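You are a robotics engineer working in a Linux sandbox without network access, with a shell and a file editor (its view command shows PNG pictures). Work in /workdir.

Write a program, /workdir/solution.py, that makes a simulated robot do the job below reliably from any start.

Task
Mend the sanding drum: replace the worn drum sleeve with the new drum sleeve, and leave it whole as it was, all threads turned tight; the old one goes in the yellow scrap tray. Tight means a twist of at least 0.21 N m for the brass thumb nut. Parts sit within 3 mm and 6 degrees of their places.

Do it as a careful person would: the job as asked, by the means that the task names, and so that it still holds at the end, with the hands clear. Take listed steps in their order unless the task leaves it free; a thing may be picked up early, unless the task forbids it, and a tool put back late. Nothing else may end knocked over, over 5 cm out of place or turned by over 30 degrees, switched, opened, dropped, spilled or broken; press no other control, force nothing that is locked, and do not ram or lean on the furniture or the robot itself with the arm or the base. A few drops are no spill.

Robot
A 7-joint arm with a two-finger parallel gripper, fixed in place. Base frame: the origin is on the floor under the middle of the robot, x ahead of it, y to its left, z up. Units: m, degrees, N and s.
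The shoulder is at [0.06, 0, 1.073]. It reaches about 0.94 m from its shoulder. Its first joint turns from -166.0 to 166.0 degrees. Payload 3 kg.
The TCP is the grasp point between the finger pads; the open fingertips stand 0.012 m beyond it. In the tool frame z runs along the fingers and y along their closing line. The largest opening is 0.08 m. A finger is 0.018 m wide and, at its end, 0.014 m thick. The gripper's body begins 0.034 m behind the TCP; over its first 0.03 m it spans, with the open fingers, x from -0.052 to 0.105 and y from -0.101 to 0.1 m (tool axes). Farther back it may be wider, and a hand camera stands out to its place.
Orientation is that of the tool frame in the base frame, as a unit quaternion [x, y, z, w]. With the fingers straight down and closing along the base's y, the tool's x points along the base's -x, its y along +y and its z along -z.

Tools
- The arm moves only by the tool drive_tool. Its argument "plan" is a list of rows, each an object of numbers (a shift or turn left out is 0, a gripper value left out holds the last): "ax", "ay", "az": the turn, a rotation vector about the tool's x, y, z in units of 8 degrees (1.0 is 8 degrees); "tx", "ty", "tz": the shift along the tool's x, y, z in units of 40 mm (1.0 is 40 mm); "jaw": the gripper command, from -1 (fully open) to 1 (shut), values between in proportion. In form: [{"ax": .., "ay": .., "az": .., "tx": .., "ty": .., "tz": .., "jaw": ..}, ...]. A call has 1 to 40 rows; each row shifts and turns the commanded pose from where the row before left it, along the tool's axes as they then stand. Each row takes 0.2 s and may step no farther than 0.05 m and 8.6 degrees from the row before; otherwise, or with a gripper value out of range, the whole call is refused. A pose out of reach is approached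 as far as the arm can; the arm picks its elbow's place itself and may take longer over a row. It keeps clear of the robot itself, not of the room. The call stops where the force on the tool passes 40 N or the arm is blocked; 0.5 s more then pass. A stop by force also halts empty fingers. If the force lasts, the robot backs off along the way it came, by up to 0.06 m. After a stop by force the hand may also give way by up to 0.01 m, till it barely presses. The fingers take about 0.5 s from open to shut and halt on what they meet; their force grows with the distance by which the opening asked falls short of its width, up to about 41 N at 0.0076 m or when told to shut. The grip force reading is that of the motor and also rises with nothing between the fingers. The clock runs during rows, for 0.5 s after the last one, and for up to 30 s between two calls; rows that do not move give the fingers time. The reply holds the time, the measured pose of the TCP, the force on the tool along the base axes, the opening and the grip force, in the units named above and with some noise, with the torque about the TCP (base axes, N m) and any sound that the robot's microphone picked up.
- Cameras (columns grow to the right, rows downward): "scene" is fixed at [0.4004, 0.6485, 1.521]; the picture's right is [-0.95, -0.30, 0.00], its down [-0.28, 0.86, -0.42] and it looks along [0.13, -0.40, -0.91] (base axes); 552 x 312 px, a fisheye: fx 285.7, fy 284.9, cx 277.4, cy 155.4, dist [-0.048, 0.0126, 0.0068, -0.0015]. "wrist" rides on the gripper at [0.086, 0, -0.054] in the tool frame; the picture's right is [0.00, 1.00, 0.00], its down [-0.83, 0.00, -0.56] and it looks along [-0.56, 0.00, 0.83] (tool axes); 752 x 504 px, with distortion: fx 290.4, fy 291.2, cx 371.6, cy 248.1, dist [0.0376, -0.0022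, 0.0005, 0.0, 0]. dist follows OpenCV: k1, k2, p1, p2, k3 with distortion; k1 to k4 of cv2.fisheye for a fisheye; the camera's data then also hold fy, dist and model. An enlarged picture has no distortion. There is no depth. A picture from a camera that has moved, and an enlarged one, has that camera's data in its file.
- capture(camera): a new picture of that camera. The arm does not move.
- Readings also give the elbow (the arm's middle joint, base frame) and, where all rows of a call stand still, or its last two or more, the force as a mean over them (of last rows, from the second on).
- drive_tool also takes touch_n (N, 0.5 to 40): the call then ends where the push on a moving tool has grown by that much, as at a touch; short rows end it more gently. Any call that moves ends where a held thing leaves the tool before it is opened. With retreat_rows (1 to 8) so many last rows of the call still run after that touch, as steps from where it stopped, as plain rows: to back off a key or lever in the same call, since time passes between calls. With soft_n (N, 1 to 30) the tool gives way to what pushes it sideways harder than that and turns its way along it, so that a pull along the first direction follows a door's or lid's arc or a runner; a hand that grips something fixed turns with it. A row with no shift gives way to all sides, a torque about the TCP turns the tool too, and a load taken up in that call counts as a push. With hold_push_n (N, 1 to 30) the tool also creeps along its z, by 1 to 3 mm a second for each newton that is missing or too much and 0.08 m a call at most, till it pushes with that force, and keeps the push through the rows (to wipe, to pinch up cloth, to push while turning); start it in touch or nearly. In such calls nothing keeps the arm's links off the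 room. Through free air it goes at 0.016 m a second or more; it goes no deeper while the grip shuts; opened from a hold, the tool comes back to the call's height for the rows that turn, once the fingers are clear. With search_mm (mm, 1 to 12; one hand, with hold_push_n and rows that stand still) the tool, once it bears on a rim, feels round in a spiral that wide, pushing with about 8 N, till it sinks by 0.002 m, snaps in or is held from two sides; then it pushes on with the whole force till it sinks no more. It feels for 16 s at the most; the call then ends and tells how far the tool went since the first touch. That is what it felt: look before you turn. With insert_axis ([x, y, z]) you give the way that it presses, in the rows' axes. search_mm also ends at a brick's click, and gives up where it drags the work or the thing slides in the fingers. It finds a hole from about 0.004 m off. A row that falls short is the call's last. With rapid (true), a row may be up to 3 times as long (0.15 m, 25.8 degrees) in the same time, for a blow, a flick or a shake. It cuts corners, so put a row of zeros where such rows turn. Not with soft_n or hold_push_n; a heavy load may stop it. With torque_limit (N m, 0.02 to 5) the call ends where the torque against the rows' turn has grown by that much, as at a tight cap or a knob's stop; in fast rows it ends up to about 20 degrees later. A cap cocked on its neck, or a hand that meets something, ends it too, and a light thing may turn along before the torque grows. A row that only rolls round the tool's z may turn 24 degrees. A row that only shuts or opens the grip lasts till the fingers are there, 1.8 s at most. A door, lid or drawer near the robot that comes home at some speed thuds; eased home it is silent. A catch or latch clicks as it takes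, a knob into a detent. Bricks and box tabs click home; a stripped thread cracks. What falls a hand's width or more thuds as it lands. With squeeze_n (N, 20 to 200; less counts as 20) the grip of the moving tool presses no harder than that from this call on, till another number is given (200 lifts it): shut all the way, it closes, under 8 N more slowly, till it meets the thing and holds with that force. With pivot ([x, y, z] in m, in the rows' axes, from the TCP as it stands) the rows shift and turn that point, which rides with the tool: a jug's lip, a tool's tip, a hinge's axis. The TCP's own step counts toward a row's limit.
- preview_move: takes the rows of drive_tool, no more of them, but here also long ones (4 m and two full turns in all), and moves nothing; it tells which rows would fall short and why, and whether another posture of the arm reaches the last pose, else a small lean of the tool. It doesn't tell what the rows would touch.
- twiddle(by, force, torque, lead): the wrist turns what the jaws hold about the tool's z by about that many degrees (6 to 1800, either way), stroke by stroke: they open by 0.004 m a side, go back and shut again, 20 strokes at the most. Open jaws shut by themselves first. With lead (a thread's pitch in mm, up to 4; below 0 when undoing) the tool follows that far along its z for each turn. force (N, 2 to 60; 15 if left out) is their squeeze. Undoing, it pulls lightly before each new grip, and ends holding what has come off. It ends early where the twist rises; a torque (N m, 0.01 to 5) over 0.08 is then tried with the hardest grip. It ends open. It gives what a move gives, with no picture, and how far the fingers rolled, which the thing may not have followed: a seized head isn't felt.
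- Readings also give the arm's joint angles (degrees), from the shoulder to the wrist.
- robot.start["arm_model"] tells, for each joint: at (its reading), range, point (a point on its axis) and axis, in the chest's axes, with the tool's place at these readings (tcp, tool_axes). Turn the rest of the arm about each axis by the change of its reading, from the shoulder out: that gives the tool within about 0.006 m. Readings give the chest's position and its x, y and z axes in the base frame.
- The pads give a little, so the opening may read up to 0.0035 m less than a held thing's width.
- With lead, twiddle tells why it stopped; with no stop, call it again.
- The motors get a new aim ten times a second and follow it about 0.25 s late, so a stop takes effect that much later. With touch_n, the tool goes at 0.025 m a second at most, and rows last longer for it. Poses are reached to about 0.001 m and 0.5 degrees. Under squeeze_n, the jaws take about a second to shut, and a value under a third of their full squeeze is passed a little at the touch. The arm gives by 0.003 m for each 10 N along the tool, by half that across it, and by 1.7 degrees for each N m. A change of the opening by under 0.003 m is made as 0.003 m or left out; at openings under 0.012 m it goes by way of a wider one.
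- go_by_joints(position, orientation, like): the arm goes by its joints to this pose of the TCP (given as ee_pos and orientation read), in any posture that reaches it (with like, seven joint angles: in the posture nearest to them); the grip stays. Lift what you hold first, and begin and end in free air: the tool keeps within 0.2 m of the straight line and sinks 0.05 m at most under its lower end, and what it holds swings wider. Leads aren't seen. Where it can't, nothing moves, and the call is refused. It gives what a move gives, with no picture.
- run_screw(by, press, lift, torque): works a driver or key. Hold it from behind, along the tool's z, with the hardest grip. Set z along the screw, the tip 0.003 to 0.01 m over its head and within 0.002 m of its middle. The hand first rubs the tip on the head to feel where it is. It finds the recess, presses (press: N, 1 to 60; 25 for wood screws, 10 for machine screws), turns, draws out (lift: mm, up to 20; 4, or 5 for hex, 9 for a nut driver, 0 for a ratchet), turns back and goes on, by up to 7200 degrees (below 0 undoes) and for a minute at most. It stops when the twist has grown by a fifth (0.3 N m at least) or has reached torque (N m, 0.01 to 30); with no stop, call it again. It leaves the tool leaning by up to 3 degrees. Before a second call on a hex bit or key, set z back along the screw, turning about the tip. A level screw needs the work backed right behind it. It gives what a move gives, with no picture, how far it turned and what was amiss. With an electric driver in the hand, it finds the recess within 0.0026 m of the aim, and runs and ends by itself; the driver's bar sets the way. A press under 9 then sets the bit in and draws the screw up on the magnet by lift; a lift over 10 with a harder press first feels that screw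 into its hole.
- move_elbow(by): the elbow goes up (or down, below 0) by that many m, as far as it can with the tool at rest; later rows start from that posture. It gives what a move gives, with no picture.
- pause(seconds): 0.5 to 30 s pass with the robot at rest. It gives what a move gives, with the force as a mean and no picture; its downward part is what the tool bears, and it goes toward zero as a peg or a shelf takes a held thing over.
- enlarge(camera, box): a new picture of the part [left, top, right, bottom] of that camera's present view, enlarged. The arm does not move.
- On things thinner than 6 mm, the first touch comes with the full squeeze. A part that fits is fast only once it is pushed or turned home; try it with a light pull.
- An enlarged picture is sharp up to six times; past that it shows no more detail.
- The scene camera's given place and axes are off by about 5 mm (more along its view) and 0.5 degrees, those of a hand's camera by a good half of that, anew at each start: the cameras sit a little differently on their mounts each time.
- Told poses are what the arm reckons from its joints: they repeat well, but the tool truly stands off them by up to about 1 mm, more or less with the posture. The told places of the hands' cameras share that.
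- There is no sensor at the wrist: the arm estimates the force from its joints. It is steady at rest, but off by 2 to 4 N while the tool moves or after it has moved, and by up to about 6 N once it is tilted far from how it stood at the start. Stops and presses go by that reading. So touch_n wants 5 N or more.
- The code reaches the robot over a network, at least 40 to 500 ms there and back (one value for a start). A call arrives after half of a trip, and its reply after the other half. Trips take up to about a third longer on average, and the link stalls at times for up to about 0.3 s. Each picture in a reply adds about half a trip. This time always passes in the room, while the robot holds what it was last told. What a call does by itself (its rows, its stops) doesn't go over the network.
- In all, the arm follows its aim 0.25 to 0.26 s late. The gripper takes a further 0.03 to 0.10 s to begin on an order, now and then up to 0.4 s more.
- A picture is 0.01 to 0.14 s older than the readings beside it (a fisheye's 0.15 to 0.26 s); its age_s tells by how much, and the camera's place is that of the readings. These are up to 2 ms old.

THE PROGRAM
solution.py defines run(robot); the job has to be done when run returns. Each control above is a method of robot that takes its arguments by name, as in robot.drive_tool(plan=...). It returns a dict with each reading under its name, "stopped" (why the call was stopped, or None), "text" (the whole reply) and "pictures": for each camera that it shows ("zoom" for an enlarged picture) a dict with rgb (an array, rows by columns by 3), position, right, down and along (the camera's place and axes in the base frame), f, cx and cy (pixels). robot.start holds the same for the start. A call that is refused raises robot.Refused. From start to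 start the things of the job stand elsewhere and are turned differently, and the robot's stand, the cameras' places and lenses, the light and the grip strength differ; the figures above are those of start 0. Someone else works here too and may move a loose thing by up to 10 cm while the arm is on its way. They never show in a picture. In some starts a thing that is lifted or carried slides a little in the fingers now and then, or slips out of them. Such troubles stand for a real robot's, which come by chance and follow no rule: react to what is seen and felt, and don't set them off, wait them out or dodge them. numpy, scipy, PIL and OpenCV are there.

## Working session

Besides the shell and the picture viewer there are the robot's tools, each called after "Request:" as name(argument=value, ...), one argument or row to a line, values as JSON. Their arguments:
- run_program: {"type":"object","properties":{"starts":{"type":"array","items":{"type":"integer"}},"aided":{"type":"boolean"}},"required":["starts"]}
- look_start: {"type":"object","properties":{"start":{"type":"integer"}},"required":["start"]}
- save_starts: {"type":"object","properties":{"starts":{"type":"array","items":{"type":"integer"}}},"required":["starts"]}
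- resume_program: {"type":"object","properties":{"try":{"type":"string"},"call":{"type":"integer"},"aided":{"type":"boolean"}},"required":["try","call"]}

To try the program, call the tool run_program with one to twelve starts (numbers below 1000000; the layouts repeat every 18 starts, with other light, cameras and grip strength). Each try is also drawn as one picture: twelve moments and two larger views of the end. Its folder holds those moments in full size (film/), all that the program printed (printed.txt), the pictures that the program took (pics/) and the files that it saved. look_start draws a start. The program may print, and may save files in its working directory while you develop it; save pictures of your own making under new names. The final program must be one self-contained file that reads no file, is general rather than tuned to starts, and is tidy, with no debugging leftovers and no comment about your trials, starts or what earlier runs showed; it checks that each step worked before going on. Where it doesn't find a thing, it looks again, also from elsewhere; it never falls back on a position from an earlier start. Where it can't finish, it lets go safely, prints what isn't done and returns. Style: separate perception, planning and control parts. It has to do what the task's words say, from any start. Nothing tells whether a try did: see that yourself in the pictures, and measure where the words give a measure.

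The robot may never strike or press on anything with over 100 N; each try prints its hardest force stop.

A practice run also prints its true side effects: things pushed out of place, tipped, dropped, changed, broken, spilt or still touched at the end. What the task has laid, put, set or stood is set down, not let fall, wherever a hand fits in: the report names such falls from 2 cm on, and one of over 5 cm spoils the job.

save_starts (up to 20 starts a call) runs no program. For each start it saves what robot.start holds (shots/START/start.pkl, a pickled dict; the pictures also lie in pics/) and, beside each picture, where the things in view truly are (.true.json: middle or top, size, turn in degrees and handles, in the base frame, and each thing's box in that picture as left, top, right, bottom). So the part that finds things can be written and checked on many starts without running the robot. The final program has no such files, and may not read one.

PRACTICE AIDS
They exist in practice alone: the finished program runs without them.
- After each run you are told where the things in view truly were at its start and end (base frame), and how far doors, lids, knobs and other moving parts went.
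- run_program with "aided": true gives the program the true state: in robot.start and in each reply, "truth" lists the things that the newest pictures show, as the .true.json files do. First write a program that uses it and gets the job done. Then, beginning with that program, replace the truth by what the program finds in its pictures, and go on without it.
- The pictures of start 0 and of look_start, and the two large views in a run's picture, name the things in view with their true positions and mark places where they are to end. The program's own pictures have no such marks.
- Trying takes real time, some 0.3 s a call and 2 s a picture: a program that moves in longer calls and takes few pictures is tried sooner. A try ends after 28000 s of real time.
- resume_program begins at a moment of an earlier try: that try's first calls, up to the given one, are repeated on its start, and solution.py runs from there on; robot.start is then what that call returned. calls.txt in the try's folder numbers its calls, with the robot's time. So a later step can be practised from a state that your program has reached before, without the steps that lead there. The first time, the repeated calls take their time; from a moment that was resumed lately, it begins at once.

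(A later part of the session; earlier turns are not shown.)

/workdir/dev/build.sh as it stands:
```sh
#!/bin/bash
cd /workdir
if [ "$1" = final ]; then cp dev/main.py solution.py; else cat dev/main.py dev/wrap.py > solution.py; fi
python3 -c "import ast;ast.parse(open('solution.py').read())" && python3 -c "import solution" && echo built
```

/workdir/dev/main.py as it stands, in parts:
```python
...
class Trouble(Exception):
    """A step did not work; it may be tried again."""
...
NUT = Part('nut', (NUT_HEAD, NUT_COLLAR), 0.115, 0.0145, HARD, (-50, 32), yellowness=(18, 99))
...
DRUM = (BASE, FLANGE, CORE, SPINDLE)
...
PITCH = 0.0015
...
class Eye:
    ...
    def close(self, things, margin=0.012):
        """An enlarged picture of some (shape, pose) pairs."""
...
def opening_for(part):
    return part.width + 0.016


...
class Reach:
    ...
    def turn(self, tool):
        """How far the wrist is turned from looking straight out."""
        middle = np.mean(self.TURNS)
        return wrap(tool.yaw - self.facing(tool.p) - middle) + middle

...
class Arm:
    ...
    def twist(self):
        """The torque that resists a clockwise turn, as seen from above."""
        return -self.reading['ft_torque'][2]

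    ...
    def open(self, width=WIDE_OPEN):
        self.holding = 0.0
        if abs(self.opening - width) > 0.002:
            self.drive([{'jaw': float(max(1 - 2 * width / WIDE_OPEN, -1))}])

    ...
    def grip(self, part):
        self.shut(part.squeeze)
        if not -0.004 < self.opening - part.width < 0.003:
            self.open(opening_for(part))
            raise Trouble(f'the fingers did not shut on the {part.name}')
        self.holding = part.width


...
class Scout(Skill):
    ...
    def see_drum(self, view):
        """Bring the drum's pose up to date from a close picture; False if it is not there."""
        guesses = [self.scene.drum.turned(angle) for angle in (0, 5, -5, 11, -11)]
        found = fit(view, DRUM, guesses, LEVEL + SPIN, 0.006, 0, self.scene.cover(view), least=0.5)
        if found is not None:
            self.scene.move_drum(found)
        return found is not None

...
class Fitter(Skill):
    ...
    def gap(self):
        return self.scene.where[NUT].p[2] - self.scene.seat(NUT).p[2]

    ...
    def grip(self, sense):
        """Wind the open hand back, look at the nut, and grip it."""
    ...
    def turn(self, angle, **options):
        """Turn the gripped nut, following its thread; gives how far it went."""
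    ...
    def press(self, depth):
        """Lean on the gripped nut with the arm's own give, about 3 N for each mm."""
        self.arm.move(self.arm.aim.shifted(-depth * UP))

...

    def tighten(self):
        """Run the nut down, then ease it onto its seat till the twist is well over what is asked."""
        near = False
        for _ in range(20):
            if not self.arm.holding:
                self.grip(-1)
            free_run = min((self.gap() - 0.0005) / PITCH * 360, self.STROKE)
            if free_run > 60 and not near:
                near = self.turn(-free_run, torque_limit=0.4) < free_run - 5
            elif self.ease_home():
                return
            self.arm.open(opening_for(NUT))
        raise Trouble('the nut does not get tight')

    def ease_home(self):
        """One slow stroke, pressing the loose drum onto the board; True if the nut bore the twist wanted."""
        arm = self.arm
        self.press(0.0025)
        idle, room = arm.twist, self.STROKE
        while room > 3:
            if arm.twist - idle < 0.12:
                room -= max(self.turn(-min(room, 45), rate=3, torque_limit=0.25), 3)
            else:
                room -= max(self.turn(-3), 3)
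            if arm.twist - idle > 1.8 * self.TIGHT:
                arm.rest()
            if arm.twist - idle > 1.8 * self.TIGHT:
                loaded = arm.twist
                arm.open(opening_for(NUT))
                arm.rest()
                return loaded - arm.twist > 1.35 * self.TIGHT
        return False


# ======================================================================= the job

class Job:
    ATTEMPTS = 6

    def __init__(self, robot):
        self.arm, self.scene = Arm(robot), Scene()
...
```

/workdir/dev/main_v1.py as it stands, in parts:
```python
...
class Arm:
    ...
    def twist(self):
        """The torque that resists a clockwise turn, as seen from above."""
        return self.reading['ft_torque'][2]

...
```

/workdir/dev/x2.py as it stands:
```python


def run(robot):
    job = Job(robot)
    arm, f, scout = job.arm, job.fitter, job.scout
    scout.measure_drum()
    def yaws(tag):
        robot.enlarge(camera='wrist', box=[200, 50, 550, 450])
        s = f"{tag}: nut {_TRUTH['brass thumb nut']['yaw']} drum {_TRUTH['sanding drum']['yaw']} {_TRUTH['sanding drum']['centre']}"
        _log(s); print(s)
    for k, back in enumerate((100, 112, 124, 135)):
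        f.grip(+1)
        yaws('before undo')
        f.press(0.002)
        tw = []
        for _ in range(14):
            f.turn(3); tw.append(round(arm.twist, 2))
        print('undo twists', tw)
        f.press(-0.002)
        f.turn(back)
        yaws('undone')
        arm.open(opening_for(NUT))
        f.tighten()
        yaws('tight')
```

```bash
cd /workdir && cat runs/017_start12/printed.txt | head -20; awk '/> tighten/{c++} c==1' runs/017_start12/log.txt | head -90 | cut -c1-220
```

```text
before undo: nut -45.0 drum -45.0 [0.428, 0.668, 0.821]
undo twists [0.05, -0.01, -0.03, -0.07, -0.1, -0.16, -0.13, -0.17, -0.15, -0.08, -0.08, 0.02, 0.02, -0.08]
undone: nut 96.0 drum -45.0 [0.428, 0.668, 0.821]
Traceback (most recent call last):
  File "solution.py", line 1775, in run
    _run0(_Proxy(robot))
    ~~~~~^^^^^^^^^^^^^^^
  File "solution.py", line 1680, in run
    f.tighten()
    ~~~~~~~~~^^
  File "solution.py", line 1758, in g
    r = f(self, *a, **k)
  File "solution.py", line 1502, in tighten
    elif self.ease_home():
         ~~~~~~~~~~~~~~^^
  File "solution.py", line 1758, in g
    r = f(self, *a, **k)
  File "solution.py", line 1514, in ease_home
    room -= max(self.turn(-min(room, 45), rate=3, torque_limit=0.25), 3)
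                ~~~~~~~~~^^^^^^^^^^^^^^^^^^^^^^^^^^^^^^^^^^^^^^^^^^^
[  54    69.2] > tighten 
[  54    69.2] > grip -1
[  55    70.2]   drive n=2   -> [0.4296 0.6680 0.8905] yaw -174.0 lean -0.1 F[-0.8 -0.3 0.5] Tz -0.01 w 0.0484 g 0 j7 -114  
[  55    70.2] > see nut 0.003 0.002
[  56    70.2]   enlarge pic#14 [269, 291, 484, 435]
[  56    70.2]     fit NUT [0.4287 0.6686 0.8723] yaw -158.5 tilt 0.0 q 0.99 err_mm [0.7 0.6 -0.7] true yaw 97.0 tilt 0 (0.1s)
[  56    70.2] < see = True
[  57    71.4]   drive n=1   -> [0.4289 0.6683 0.8901] yaw -174.2 lean -0.2 F[-0.2 0.5 0.0] Tz 0.01 w 0.0484 g 0 j7 -113  
[  58    72.3]   drive n=1   -> [0.4291 0.6680 0.8889] yaw -174.2 lean -0.2 F[-0.4 1.3 0.4] Tz 0.05 w 0.0484 g 0 j7 -113  
[  59    73.1]   drive n=1   -> [0.4277 0.6690 0.8893] yaw -173.6 lean -0.2 F[-1.0 0.0 0.3] Tz 0.02 w 0.0484 g 0 j7 -114  
[  60    74.7]   drive n=1 {'squeeze_n': 200} jaw=1.00 -> [0.4279 0.6686 0.8893] yaw -173.6 lean -0.1 F[-1.1 -3.5 1.5] Tz 0.05 w 0.0324 g 32 j7 -114  
[  60    74.7] > ease_home 
[  61    75.5]   drive n=1   -> [0.4279 0.6686 0.8893] yaw -173.6 lean -0.2 F[-0.8 -1.2 3.7] Tz 0.01 w 0.0324 g 32 j7 -114  
[  62    79.2]   drive n=15 {'torque_limit': 0.25}  -> [0.4279 0.6685 0.8891] yaw -218.8 lean -0.1 F[1.0 -2.3 4.3] Tz 0.05 w 0.0324 g 32 j7 -71  
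[  63    84.0]   drive n=15 {'torque_limit': 0.25}  -> [0.4279 0.6685 0.8889] yaw -263.7 lean -0.1 F[-2.9 -3.5 4.4] Tz 0.12 w 0.0324 g 32 j7 -29  
[  64    87.6]   drive n=15 {'torque_limit': 0.25}  -> [0.4279 0.6683 0.8883] yaw 51.4 lean -0.2 F[-0.5 -2.5 3.7] Tz 0.11 w 0.0324 g 32 j7 13  
[  65    91.7]   drive n=15 {'torque_limit': 0.25}  -> [0.4285 0.6684 0.8884] yaw 16.3 lean 0.0 F[0.4 0.1 2.3] Tz -0.17 w 0.0300 g 32 j7 46 STOP row 14: the torque grew by the amount asked; the  
[  66    92.6]   drive n=1   -> [0.4285 0.6684 0.8884] yaw 14.5 lean 0.0 F[0.4 1.5 -0.5] Tz 0.47 w 0.0300 g 32 j7 48  
[  67    94.1]   drive n=3 {'torque_limit': 0.25}  -> [0.4285 0.6683 0.8884] yaw 8.1 lean 0.0 F[-0.5 0.3 0.1] Tz -0.23 w 0.0300 g 32 j7 53 STOP row 3: the torque grew by the amount asked; the c 
[  67    94.1] < ease_home = False
[  68    94.9]   drive n=1  jaw=-0.20 -> [0.4285 0.6683 0.8883] yaw 8.7 lean 0.0 F[-0.1 -0.1 -1.2] Tz 0.01 w 0.0484 g 0 j7 53  
[  68    94.9] > grip -1
[  69    97.3]   drive n=8   -> [0.4286 0.6679 0.8882] yaw -173.2 lean 0.3 F[-0.2 0.5 -0.9] Tz -0.16 w 0.0484 g 0 j7 -114  
[  69    97.3] > see nut 0.003 0.002
[  70    97.3]   enlarge pic#15 [269, 291, 484, 435]
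[  70    97.3]     fit NUT [0.4291 0.6687 0.8721] yaw 16.1 tilt 0.0 q 1.00 err_mm [1.1 0.7 0.1] true yaw -59.0 tilt 0 (0.1s)
[  70    97.3] < see = True
[  71    98.5]   drive n=1   -> [0.4285 0.6690 0.8893] yaw -173.3 lean 0.2 F[0.6 -0.2 -0.5] Tz -0.07 w 0.0484 g 0 j7 -114  
[  72    99.3]   drive n=1   -> [0.4289 0.6686 0.8889] yaw -174.0 lean -0.3 F[-0.2 0.1 -0.6] Tz -0.04 w 0.0484 g 0 j7 -113  
[  73   100.4]   drive n=1 {'squeeze_n': 200} jaw=1.00 -> [0.4292 0.6686 0.8891] yaw -173.8 lean -0.3 F[-0.1 0.5 -0.4] Tz 0.10 w 0.0304 g 32 j7 -113  
[  73   100.4] > ease_home 
[  74   101.2]   drive n=1   -> [0.4292 0.6686 0.8891] yaw -173.6 lean -0.3 F[-0.7 -1.9 4.2] Tz 0.23 w 0.0304 g 32 j7 -114  
[  75   102.2]   drive n=15 {'torque_limit': 0.25}  -> [0.4291 0.6686 0.8890] yaw -173.5 lean -0.3 F[-0.9 1.1 -0.3] Tz 0.12 w 0.0304 g 32 j7 -114 STOP row 2: the torque grew by the amount asked; the c 
[  76   103.1]   drive n=15 {'torque_limit': 0.25}  -> [0.4291 0.6686 0.8890] yaw -173.0 lean -0.2 F[-0.1 -1.1 1.5] Tz 0.08 w 0.0304 g 32 j7 -114 STOP row 2: the torque grew by the amount asked; the c 
[  77   104.0]   drive n=1   -> [0.4291 0.6685 0.8890] yaw -175.4 lean -0.3 F[0.5 0.8 -0.1] Tz 0.51 w 0.0308 g 32 j7 -112  
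[  78   107.6]   drive n=15 {'torque_limit': 0.25}  -> [0.4289 0.6677 0.8882] yaw -220.3 lean -0.2 F[0.7 -2.2 0.8] Tz 0.62 w 0.0304 g 32 j7 -69  
[  79   108.6]   drive n=15 {'torque_limit': 0.25}  -> [0.4284 0.6681 0.8882] yaw -221.3 lean -0.3 F[0.6 -0.9 0.0] Tz 0.03 w 0.0304 g 32 j7 -68 STOP row 2: the torque grew by the amount asked; the c 
[  80   109.5]   drive n=1   -> [0.4284 0.6682 0.8887] yaw -223.2 lean -0.3 F[0.6 -0.1 -0.9] Tz 0.58 w 0.0308 g 32 j7 -67  
[  81   113.5]   drive n=15 {'torque_limit': 0.25}  -> [0.4280 0.6681 0.8886] yaw -268.2 lean -0.2 F[-3.0 -0.6 0.2] Tz 0.56 w 0.0308 g 32 j7 -24  
[  82   117.2]   drive n=15 {'torque_limit': 0.25}  -> [0.4277 0.6684 0.8885] yaw 46.8 lean 0.0 F[-2.9 3.5 0.2] Tz 0.70 w 0.0304 g 32 j7 18  
[  83   120.3]   drive n=10 {'torque_limit': 0.25}  -> [0.4283 0.6689 0.8885] yaw 16.0 lean 0.2 F[-2.0 4.0 1.0] Tz 0.15 w 0.0320 g 31 j7 46  
[  83   120.3] < ease_home = False
[  84   121.8]   drive n=1  jaw=-0.20 -> [0.4283 0.6689 0.8886] yaw 15.9 lean 0.2 F[0.4 0.6 0.6] Tz 0.03 w 0.0480 g 0 j7 47  
[  84   121.8] > grip -1
[  85   124.1]   drive n=8   -> [0.4292 0.6680 0.8885] yaw -173.7 lean 0.0 F[-0.3 0.0 0.0] Tz -0.01 w 0.0480 g 0 j7 -113  
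[  85   124.1] > see nut 0.003 0.002
[  86   124.1]   enlarge pic#16 [269, 290, 484, 434]
[  86   124.1]     fit NUT [0.4291 0.6693 0.8721] yaw -138.6 tilt 0.0 q 1.00 err_mm [1.1 0.3 0.1] true yaw -64.0 tilt 0 (0.2s)
[  86   124.1] < see = True
[  87   125.6]   drive n=1   -> [0.4300 0.6691 0.8895] yaw -173.9 lean 0.0 F[-0.1 0.5 -0.2] Tz -0.04 w 0.0480 g 0 j7 -113  
[  88   126.4]   drive n=1   -> [0.4288 0.6689 0.8890] yaw -173.9 lean -0.1 F[0.6 0.5 0.1] Tz -0.01 w 0.0480 g 0 j7 -113  
[  89   127.5]   drive n=1 {'squeeze_n': 200} jaw=1.00 -> [0.4289 0.6689 0.8892] yaw -174.0 lean 0.0 F[0.8 1.2 0.1] Tz -0.11 w 0.0304 g 32 j7 -113  
[  89   127.5] > ease_home 
[  90   128.3]   drive n=1   -> [0.4289 0.6689 0.8892] yaw -174.3 lean -0.1 F[-0.3 -1.3 5.0] Tz -0.18 w 0.0304 g 32 j7 -113  
[  91   129.4]   drive n=15 {'torque_limit': 0.25}  -> [0.4293 0.6689 0.8891] yaw -176.1 lean -0.2 F[0.5 1.7 0.0] Tz -0.16 w 0.0300 g 32 j7 -111 STOP row 3: the torque grew by the amount asked; the c 
[  92   130.3]   drive n=15 {'torque_limit': 0.25}  -> [0.4292 0.6689 0.8891] yaw -176.3 lean -0.2 F[-0.4 1.9 0.0] Tz -0.12 w 0.0300 g 32 j7 -111 STOP row 2: the torque grew by the amount asked; the c 
[  93   131.3]   drive n=15 {'torque_limit': 0.25}  -> [0.4292 0.6689 0.8891] yaw -176.9 lean -0.2 F[0.7 0.1 0.8] Tz -0.14 w 0.0300 g 32 j7 -110 STOP row 2: the torque grew by the amount asked; the c 
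[  94   132.3]   drive n=15 {'torque_limit': 0.25}  -> [0.4291 0.6689 0.8891] yaw -176.9 lean -0.2 F[-0.2 0.7 -1.2] Tz 0.08 w 0.0300 g 32 j7 -110 STOP row 2: the torque grew by the amount asked; the c 
[  95   133.3]   drive n=15 {'torque_limit': 0.25}  -> [0.4291 0.6689 0.8891] yaw -177.3 lean -0.2 F[0.0 -0.8 1.4] Tz -0.08 w 0.0300 g 32 j7 -110 STOP row 2: the torque grew by the amount asked; the c 
[  96   134.2]   drive n=15 {'torque_limit': 0.25}  -> [0.4291 0.6688 0.8891] yaw -177.6 lean -0.2 F[0.0 1.3 -0.4] Tz -0.21 w 0.0300 g 32 j7 -110 STOP row 2: the torque grew by the amount asked; the c 
[  97   135.2]   drive n=15 {'torque_limit': 0.25}  -> [0.4291 0.6688 0.8891] yaw -177.8 lean -0.2 F[-0.3 2.2 -0.3] Tz -0.20 w 0.0300 g 32 j7 -109 STOP row 2: the torque grew by the amount asked; the c 
[  98   136.3]   drive n=15 {'torque_limit': 0.25}  -> [0.4291 0.6688 0.8891] yaw -177.8 lean -0.2 F[-0.8 0.7 -0.1] Tz -0.05 w 0.0300 g 32 j7 -109 STOP row 2: the torque grew by the amount asked; the c 
[  99   137.3]   drive n=15 {'torque_limit': 0.25}  -> [0.4291 0.6688 0.8890] yaw -178.2 lean -0.2 F[-0.8 2.6 -0.6] Tz -0.32 w 0.0300 g 32 j7 -109 STOP row 2: the torque grew by the amount asked; the c 
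[ 100   138.1]   drive n=1   -> [0.4290 0.6688 0.8890] yaw -179.8 lean -0.2 F[0.8 -0.2 -0.6] Tz 0.59 w 0.0304 g 32 j7 -107  
[ 101   142.2]   drive n=15 {'torque_limit': 0.25}  -> [0.4287 0.6684 0.8888] yaw -224.7 lean -0.5 F[-0.2 -4.3 1.1] Tz 0.72 w 0.0304 g 32 j7 -65  
[ 102   146.2]   drive n=15 {'torque_limit': 0.25}  -> [0.4284 0.6692 0.8887] yaw -269.8 lean 0.0 F[-2.9 -0.3 -0.8] Tz 0.69 w 0.0300 g 32 j7 -23  
[ 103   147.2]   drive n=15 {'torque_limit': 0.25}  -> [0.4285 0.6693 0.8886] yaw 89.8 lean -0.2 F[-1.2 1.8 -1.3] Tz 0.26 w 0.0300 g 32 j7 -23 STOP row 2: the torque grew by the amount asked; the c 
[ 104   148.1]   drive n=15 {'torque_limit': 0.25}  -> [0.4285 0.6693 0.8887] yaw 90.0 lean -0.2 F[-0.5 1.9 0.1] Tz -0.01 w 0.0300 g 32 j7 -23 STOP row 2: the torque grew by the amount asked; the c 
[ 105   149.0]   drive n=15 {'torque_limit': 0.25}  -> [0.4285 0.6692 0.8886] yaw 90.0 lean 0.0 F[0.5 1.6 -1.0] Tz 0.02 w 0.0300 g 32 j7 -23 STOP row 2: the torque grew by the amount asked; the c 
[ 106   150.0]   drive n=15 {'torque_limit': 0.25}  -> [0.4285 0.6693 0.8886] yaw 89.8 lean 0.0 F[1.1 0.3 -1.2] Tz 0.14 w 0.0300 g 32 j7 -22 STOP row 2: the torque grew by the amount asked; the c 
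[ 107   150.9]   drive n=15 {'torque_limit': 0.25}  -> [0.4285 0.6693 0.8886] yaw 89.6 lean 0.0 F[1.0 -0.6 1.0] Tz 0.01 w 0.0300 g 32 j7 -22 STOP row 2: the torque grew by the amount asked; the c 
[ 108   151.9]   drive n=15 {'torque_limit': 0.25}  -> [0.4285 0.6693 0.8886] yaw 89.4 lean 0.0 F[0.3 -0.7 -0.7] Tz -0.18 w 0.0300 g 32 j7 -22 STOP row 2: the torque grew by the amount asked; the c 
[ 109   152.8]   drive n=14 {'torque_limit': 0.25}  -> [0.4284 0.6693 0.8886] yaw 89.5 lean 0.0 F[0.2 -1.2 0.6] Tz 0.07 w 0.0300 g 32 j7 -22 STOP row 2: the torque grew by the amount asked; the c 
[ 110   153.8]   drive n=13 {'torque_limit': 0.25}  -> [0.4284 0.6694 0.8886] yaw 89.1 lean 0.0 F[0.0 0.0 -0.4] Tz 0.32 w 0.0300 g 32 j7 -22 STOP row 2: the torque grew by the amount asked; the c 
[ 111   154.7]   drive n=12 {'torque_limit': 0.25}  -> [0.4284 0.6693 0.8886] yaw 89.2 lean 0.0 F[-0.1 -1.5 -1.1] Tz 0.00 w 0.0300 g 32 j7 -22 STOP row 2: the torque grew by the amount asked; the c 
[ 112   155.7]   drive n=11 {'torque_limit': 0.25}  -> [0.4284 0.6693 0.8886] yaw 88.7 lean 0.0 F[0.5 -0.4 0.1] Tz -0.20 w 0.0300 g 32 j7 -22 STOP row 2: the torque grew by the amount asked; the c 
[ 113   156.7]   drive n=10 {'torque_limit': 0.25}  -> [0.4284 0.6693 0.8886] yaw 88.5 lean 0.2 F[0.8 -0.1 -0.4] Tz 0.04 w 0.0300 g 32 j7 -21 STOP row 2: the torque grew by the amount asked; the c 
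[ 114   157.7]   drive n=9 {'torque_limit': 0.25}  -> [0.4284 0.6693 0.8886] yaw 88.2 lean 0.2 F[-0.2 -1.7 -0.2] Tz 0.22 w 0.0300 g 32 j7 -21 STOP row 2: the torque grew by the amount asked; the c 
[ 115   158.7]   drive n=8 {'torque_limit': 0.25}  -> [0.4284 0.6693 0.8886] yaw 88.1 lean 0.1 F[-0.2 -0.1 -0.2] Tz 0.33 w 0.0300 g 32 j7 -21 STOP row 2: the torque grew by the amount asked; the c 
[ 116   159.7]   drive n=7 {'torque_limit': 0.25}  -> [0.4284 0.6694 0.8886] yaw 87.7 lean 0.2 F[-0.1 0.8 -0.6] Tz 0.13 w 0.0300 g 32 j7 -21 STOP row 2: the torque grew by the amount asked; the c 
[ 117   160.7]   drive n=6 {'torque_limit': 0.25}  -> [0.4284 0.6694 0.8886] yaw 87.6 lean 0.2 F[-0.6 0.1 -0.5] Tz 0.04 w 0.0300 g 31 j7 -20 STOP row 2: the torque grew by the amount asked; the c 
[ 118   161.7]   drive n=5 {'torque_limit': 0.25}  -> [0.4284 0.6694 0.8886] yaw 87.6 lean 0.2 F[-0.1 -1.2 0.6] Tz -0.20 w 0.0300 g 32 j7 -20 STOP row 2: the torque grew by the amount asked; the c 
[ 119   162.6]   drive n=4 {'torque_limit': 0.25}  -> [0.4283 0.6694 0.8886] yaw 87.0 lean 0.2 F[-0.8 -0.2 -0.8] Tz -0.07 w 0.0300 g 32 j7 -20 STOP row 2: the torque grew by the amount asked; the c 
[ 120   163.6]   drive n=3 {'torque_limit': 0.25}  -> [0.4283 0.6693 0.8886] yaw 87.0 lean 0.2 F[0.3 -0.5 0.8] Tz 0.14 w 0.0300 g 32 j7 -20 STOP row 2: the torque grew by the amount asked; the c 
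[ 121   164.6]   drive n=2 {'torque_limit': 0.25}  -> [0.4283 0.6694 0.8886] yaw 86.8 lean 0.2 F[-1.2 -0.5 1.0] Tz 0.35 w 0.0300 g 32 j7 -20 STOP row 2: the torque grew by the amount asked; the c 
[ 121   164.6] < ease_home = False
[ 122   165.6]   drive n=1  jaw=-0.20 -> [0.4283 0.6694 0.8886] yaw 86.3 lean 0.2 F[-0.7 -0.3 -0.1] Tz 0.14 w 0.0484 g 0 j7 -19  
[ 122   165.6] > grip -1
[ 123   167.3]   drive n=5   -> [0.4284 0.6694 0.8884] yaw -173.9 lean -0.2 F[-0.5 -0.4 0.0] Tz 0.23 w 0.0484 g 0 j7 -113  
[ 123   167.3] > see nut 0.003 0.002
```

```bash
cd /workdir && python3 - <<'EOF'
import re
s = open('dev/main.py').read()
s = s.replace("return -self.reading['ft_torque'][2]", "return self.reading['ft_torque'][2]")
a = s.index("    def tighten(self):")
b = s.index("# ======================================================================= the job")
s = s[:a] + '''    def tighten(self):
        """Run the nut down, then ease it onto its seat till the twist is well over what is asked."""
        near = False
        for _ in range(16):
            if not self.arm.holding:
                self.grip(-1)
            free_run = min((self.gap() - 0.0007) / PITCH * 360, self.STROKE)
            tight = False
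            if free_run > 60 and not near:
                near = self.turn(-free_run, torque_limit=0.35) < free_run - 5 and self.gap() < PITCH
            else:
                tight = self.ease_home()
            self.arm.open(opening_for(NUT))
            if tight:
                return
        raise Trouble('the nut does not get tight')

    def drum_yaw(self):
        self.scout.see_drum(self.eye.close([(DRUM, self.scene.drum)], 0.006))
        return self.scene.drum.yaw

    def ease_home(self):
        """One stroke in small steps, pressing the loose drum onto the board; True once the nut is tight.

        The twist reading is rough, so its mean has to pass twice the twist wanted,
        unless the nut bears enough to turn the whole drum along.
        """
        self.press(0.003)
        yaw, twists, turned = self.drum_yaw(), [0.0, 0.0], 0.0
        while turned < self.STROKE:
            step = 4 if twists[-1] > 0.7 * self.TIGHT else 8
            self.turn(-step)
            turned += step
            twists.append(self.arm.twist)
            if np.mean(twists[-3:]) > 2 * self.TIGHT or (twists[-1] > self.TIGHT and yaw - self.drum_yaw() > 2.5):
                return True
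        return False


''' + s[b:]
open('dev/main.py', 'w').write(s)
EOF
cat dev/main.py dev/x2.py dev/wrap.py > solution.py
```

```text
(no output)
```

Request:
run_program(
  starts=[3,12],
  aided=true,
)

```text
start 3: the program ran to its end; ended at 232 s after 251 calls; force stops 0; side effects: none; picture: runs/018_start3/film.png
truly, at the start (base frame, m): new drum sleeve middle [0.59, 0.443, 0.794], turned 86.0 degrees; clamp washer middle [0.499, 0.527, 0.867], turned -45.0 degrees; brass thumb nut middle [0.499, 0.527, 0.88], turned -45.0 degrees; worn drum sleeve middle [0.499, 0.527, 0.825], turned -45.0 degrees; yellow scrap tray top [0.347, 0.679, 0.761], turned -45.0 degrees; sanding drum middle [0.499, 0.527, 0.821], turned -45.0 degrees; yellow scrap tray middle [0.347, 0.679, 0.774], turned -45.0 degrees; sanding drum kit board middle [0.499, 0.527, 0.748], turned -45.0 degrees
truly, at the end (base frame, m): new drum sleeve middle [0.59, 0.443, 0.794], turned 86.0 degrees; clamp washer middle [0.5, 0.526, 0.867], turned -46.0 degrees; brass thumb nut middle [0.5, 0.526, 0.88], turned -58.0 degrees; worn drum sleeve middle [0.5, 0.526, 0.825], turned -46.0 degrees; yellow scrap tray top [0.347, 0.679, 0.761], turned -45.0 degrees; sanding drum middle [0.5, 0.526, 0.821], turned -46.0 degrees; sanding drum kit board middle [0.499, 0.527, 0.748], turned -45.0 degrees; yellow scrap tray middle [0.347, 0.679, 0.774], turned -45.0 degrees; sanding drum leaflet middle [0.597, 0.761, 0.873], turned -42.0 degrees
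before undo: nut -45.0 drum -45.0 [0.499, 0.526, 0.821]
undo twists [-0.1, -0.04, -0.01, -0.04, 0.0, 0.08, 0.04, -0.01, -0.01, 0.01, 0.12, 0.1, 0.02, 0.03]
undone: nut 97.0 drum -45.0 [0.499, 0.526, 0.821]
tight: nut -58.0 drum -46.0 [0.499, 0.527, 0.821]
before undo: nut -58.0 drum -46.0 [0.499, 0.526, 0.821]
undo twists [-0.04, 0.02, 0.16, 0.2, -0.31, -0.33, -0.26, -0.14, -0.05, 0.04, 0.14, 0.13, 0.1, 0.06]
undone: nut 81.0 drum -46.0 [0.499, 0.526, 0.821]
tight: nut -60.0 drum -46.0 [0.499, 0.526, 0.821]
before undo: nut -60.0 drum -46.0 [0.499, 0.526, 0.821]
undo twists [0.02, 0.11, 0.31, -0.14, -0.56, -0.25, -0.3, 0.0, -0.06, -0.01, 0.02, 0.02, 0.05, 0.1]
undone: nut 93.0 drum -46.0 [0.499, 0.526, 0.821]
tight: nut -62.0 drum -46.0 [0.499, 0.526, 0.821]
before undo: nut -62.0 drum -46.0 [0.499, 0.526, 0.821]
undo twists [0.1, 0.23, 0.2, -0.51, -0.46, -0.17, -0.17, -0.21, -0.09, 0.02, -0.01, 0.0, -0.03, 0.06]
undone: nut 104.0 drum -46.0 [0.499, 0.526, 0.821]
tight: nut -58.0 drum -46.0 [0.5, 0.526, 0.821]
calls 251 pics 46 clock 231.5

start 12: the program ran to its end; ended at 256 s after 281 calls; force stops 0; side effects: none; picture: runs/018_start12/film.png
truly, at the start (base frame, m): new drum sleeve middle [0.556, 0.564, 0.794], turned 18.0 degrees; clamp washer middle [0.428, 0.668, 0.867], turned -45.0 degrees; brass thumb nut middle [0.428, 0.668, 0.88], turned -45.0 degrees; worn drum sleeve middle [0.428, 0.668, 0.825], turned -45.0 degrees; yellow scrap tray top [0.276, 0.82, 0.761], turned -45.0 degrees
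truly, at the end (base frame, m): new drum sleeve middle [0.556, 0.564, 0.794], turned 18.0 degrees; clamp washer middle [0.429, 0.669, 0.867], turned -46.0 degrees; brass thumb nut middle [0.429, 0.669, 0.88], turned -59.0 degrees; worn drum sleeve middle [0.429, 0.669, 0.825], turned -46.0 degrees; yellow scrap tray top [0.276, 0.82, 0.761], turned -45.0 degrees; sanding drum middle [0.429, 0.669, 0.821], turned -46.0 degrees; sanding drum kit board middle [0.428, 0.668, 0.748], turned -45.0 degrees; yellow scrap tray middle [0.276, 0.82, 0.774], turned -45.0 degrees; sanding drum leaflet middle [0.588, 0.888, 0.873], turned -33.0 degrees
before undo: nut -45.0 drum -45.0 [0.428, 0.668, 0.821]
undo twists [-0.02, -0.02, 0.03, 0.06, -0.06, 0.0, 0.03, 0.08, -0.01, 0.04, 0.0, 0.0, -0.05, -0.01]
undone: nut 97.0 drum -45.0 [0.428, 0.668, 0.821]
tight: nut -59.0 drum -45.0 [0.428, 0.668, 0.821]
before undo: nut -59.0 drum -45.0 [0.428, 0.668, 0.821]
undo twists [-0.45, -0.5, -0.34, -0.15, 0.1, -0.05, -0.08, 0.01, -0.06, -0.03, -0.1, -0.05, -0.09, -0.12]
undone: nut 92.0 drum -45.0 [0.428, 0.668, 0.821]
tight: nut -60.0 drum -45.0 [0.428, 0.669, 0.821]
before undo: nut -60.0 drum -45.0 [0.428, 0.669, 0.821]
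undo twists [-0.58, -0.49, -0.33, -0.11, -0.12, -0.07, 0.02, 0.05, 0.01, -0.02, 0.02, -0.02, -0.03, 0.04]
undone: nut 104.0 drum -45.0 [0.428, 0.669, 0.821]
tight: nut -59.0 drum -45.0 [0.428, 0.669, 0.821]
before undo: nut -59.0 drum -45.0 [0.428, 0.669, 0.821]
undo twists [-0.49, -0.56, -0.49, -0.18, -0.22, -0.15, -0.04, -0.05, -0.04, -0.07, -0.07, -0.06, -0.02, 0.02]
undone: nut 116.0 drum -45.0 [0.428, 0.669, 0.821]
tight: nut -59.0 drum -46.0 [0.429, 0.669, 0.821]
calls 281 pics 51 clock 255.6
```

```bash
cd /workdir && dev/build.sh
```

```text
built
```

Request:
run_program(
  starts=[3,8],
  aided=true,
)

```text
start 3: the program ran to its end; ended at 531 s after 381 calls; force stops 0; side effects: none; picture: runs/019_start3/film.png
truly, at the start (base frame, m): new drum sleeve middle [0.59, 0.443, 0.794], turned 86.0 degrees; clamp washer middle [0.499, 0.527, 0.867], turned -45.0 degrees; brass thumb nut middle [0.499, 0.527, 0.88], turned -45.0 degrees; worn drum sleeve middle [0.499, 0.527, 0.825], turned -45.0 degrees; yellow scrap tray top [0.347, 0.679, 0.761], turned -45.0 degrees; sanding drum middle [0.499, 0.527, 0.821], turned -45.0 degrees; yellow scrap tray middle [0.347, 0.679, 0.774], turned -45.0 degrees; sanding drum kit board middle [0.499, 0.527, 0.748], turned -45.0 degrees
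truly, at the end (base frame, m): new drum sleeve middle [0.5, 0.525, 0.825], turned 50.0 degrees; clamp washer middle [0.5, 0.525, 0.867], turned -45.0 degrees; brass thumb nut middle [0.499, 0.526, 0.88], turned 14.0 degrees; worn drum sleeve middle [0.346, 0.675, 0.798], turned -28.0 degrees; yellow scrap tray top [0.347, 0.679, 0.761], turned -45.0 degrees; sanding drum middle [0.499, 0.526, 0.821], turned -45.0 degrees; sanding drum kit board middle [0.499, 0.527, 0.748], turned -45.0 degrees; yellow scrap tray middle [0.347, 0.679, 0.774], turned -45.0 degrees
find and measure the drum
find the tray and the new sleeve
take the nut off
take the washer off
put the worn sleeve in the scrap tray
fit the new sleeve
fit the washer
screw the nut on tight
check the result
Done: the new sleeve is on, the nut is tight and the worn sleeve is in the scrap tray.
calls 381 pics 70 clock 530.7

start 8: the program ran to its end; ended at 469 s after 359 calls; force stops 0; side effects: none; picture: runs/019_start8/film.png
truly, at the start (base frame, m): new drum sleeve middle [0.586, -0.033, 0.794], turned -88.0 degrees; clamp washer middle [0.625, 0.07, 0.867], turned -90.0 degrees; brass thumb nut middle [0.625, 0.07, 0.88], turned -90.0 degrees; worn drum sleeve middle [0.625, 0.07, 0.825], turned -90.0 degrees; yellow scrap tray top [0.625, 0.285, 0.761], turned -90.0 degrees; yellow scrap tray middle [0.625, 0.285, 0.774], turned -90.0 degrees; sanding drum middle [0.625, 0.07, 0.821], turned -90.0 degrees; sanding drum kit board middle [0.625, 0.07, 0.748], turned -90.0 degrees
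truly, at the end (base frame, m): new drum sleeve middle [0.618, 0.063, 0.825], turned -108.0 degrees; clamp washer middle [0.619, 0.062, 0.867], turned -90.0 degrees; brass thumb nut middle [0.619, 0.063, 0.88], turned -25.0 degrees; worn drum sleeve middle [0.625, 0.285, 0.798], turned -69.0 degrees; yellow scrap tray top [0.625, 0.285, 0.761], turned -90.0 degrees; sanding drum middle [0.619, 0.063, 0.821], turned -90.0 degrees; sanding drum kit board middle [0.625, 0.07, 0.748], turned -90.0 degrees; yellow scrap tray middle [0.625, 0.285, 0.774], turned -90.0 degrees
find and measure the drum
find the tray and the new sleeve
take the nut off
take the washer off
put the worn sleeve in the scrap tray
fit the new sleeve
fit the washer
screw the nut on tight
check the result
Done: the new sleeve is on, the nut is tight and the worn sleeve is in the scrap tray.
calls 359 pics 77 clock 469.0
```

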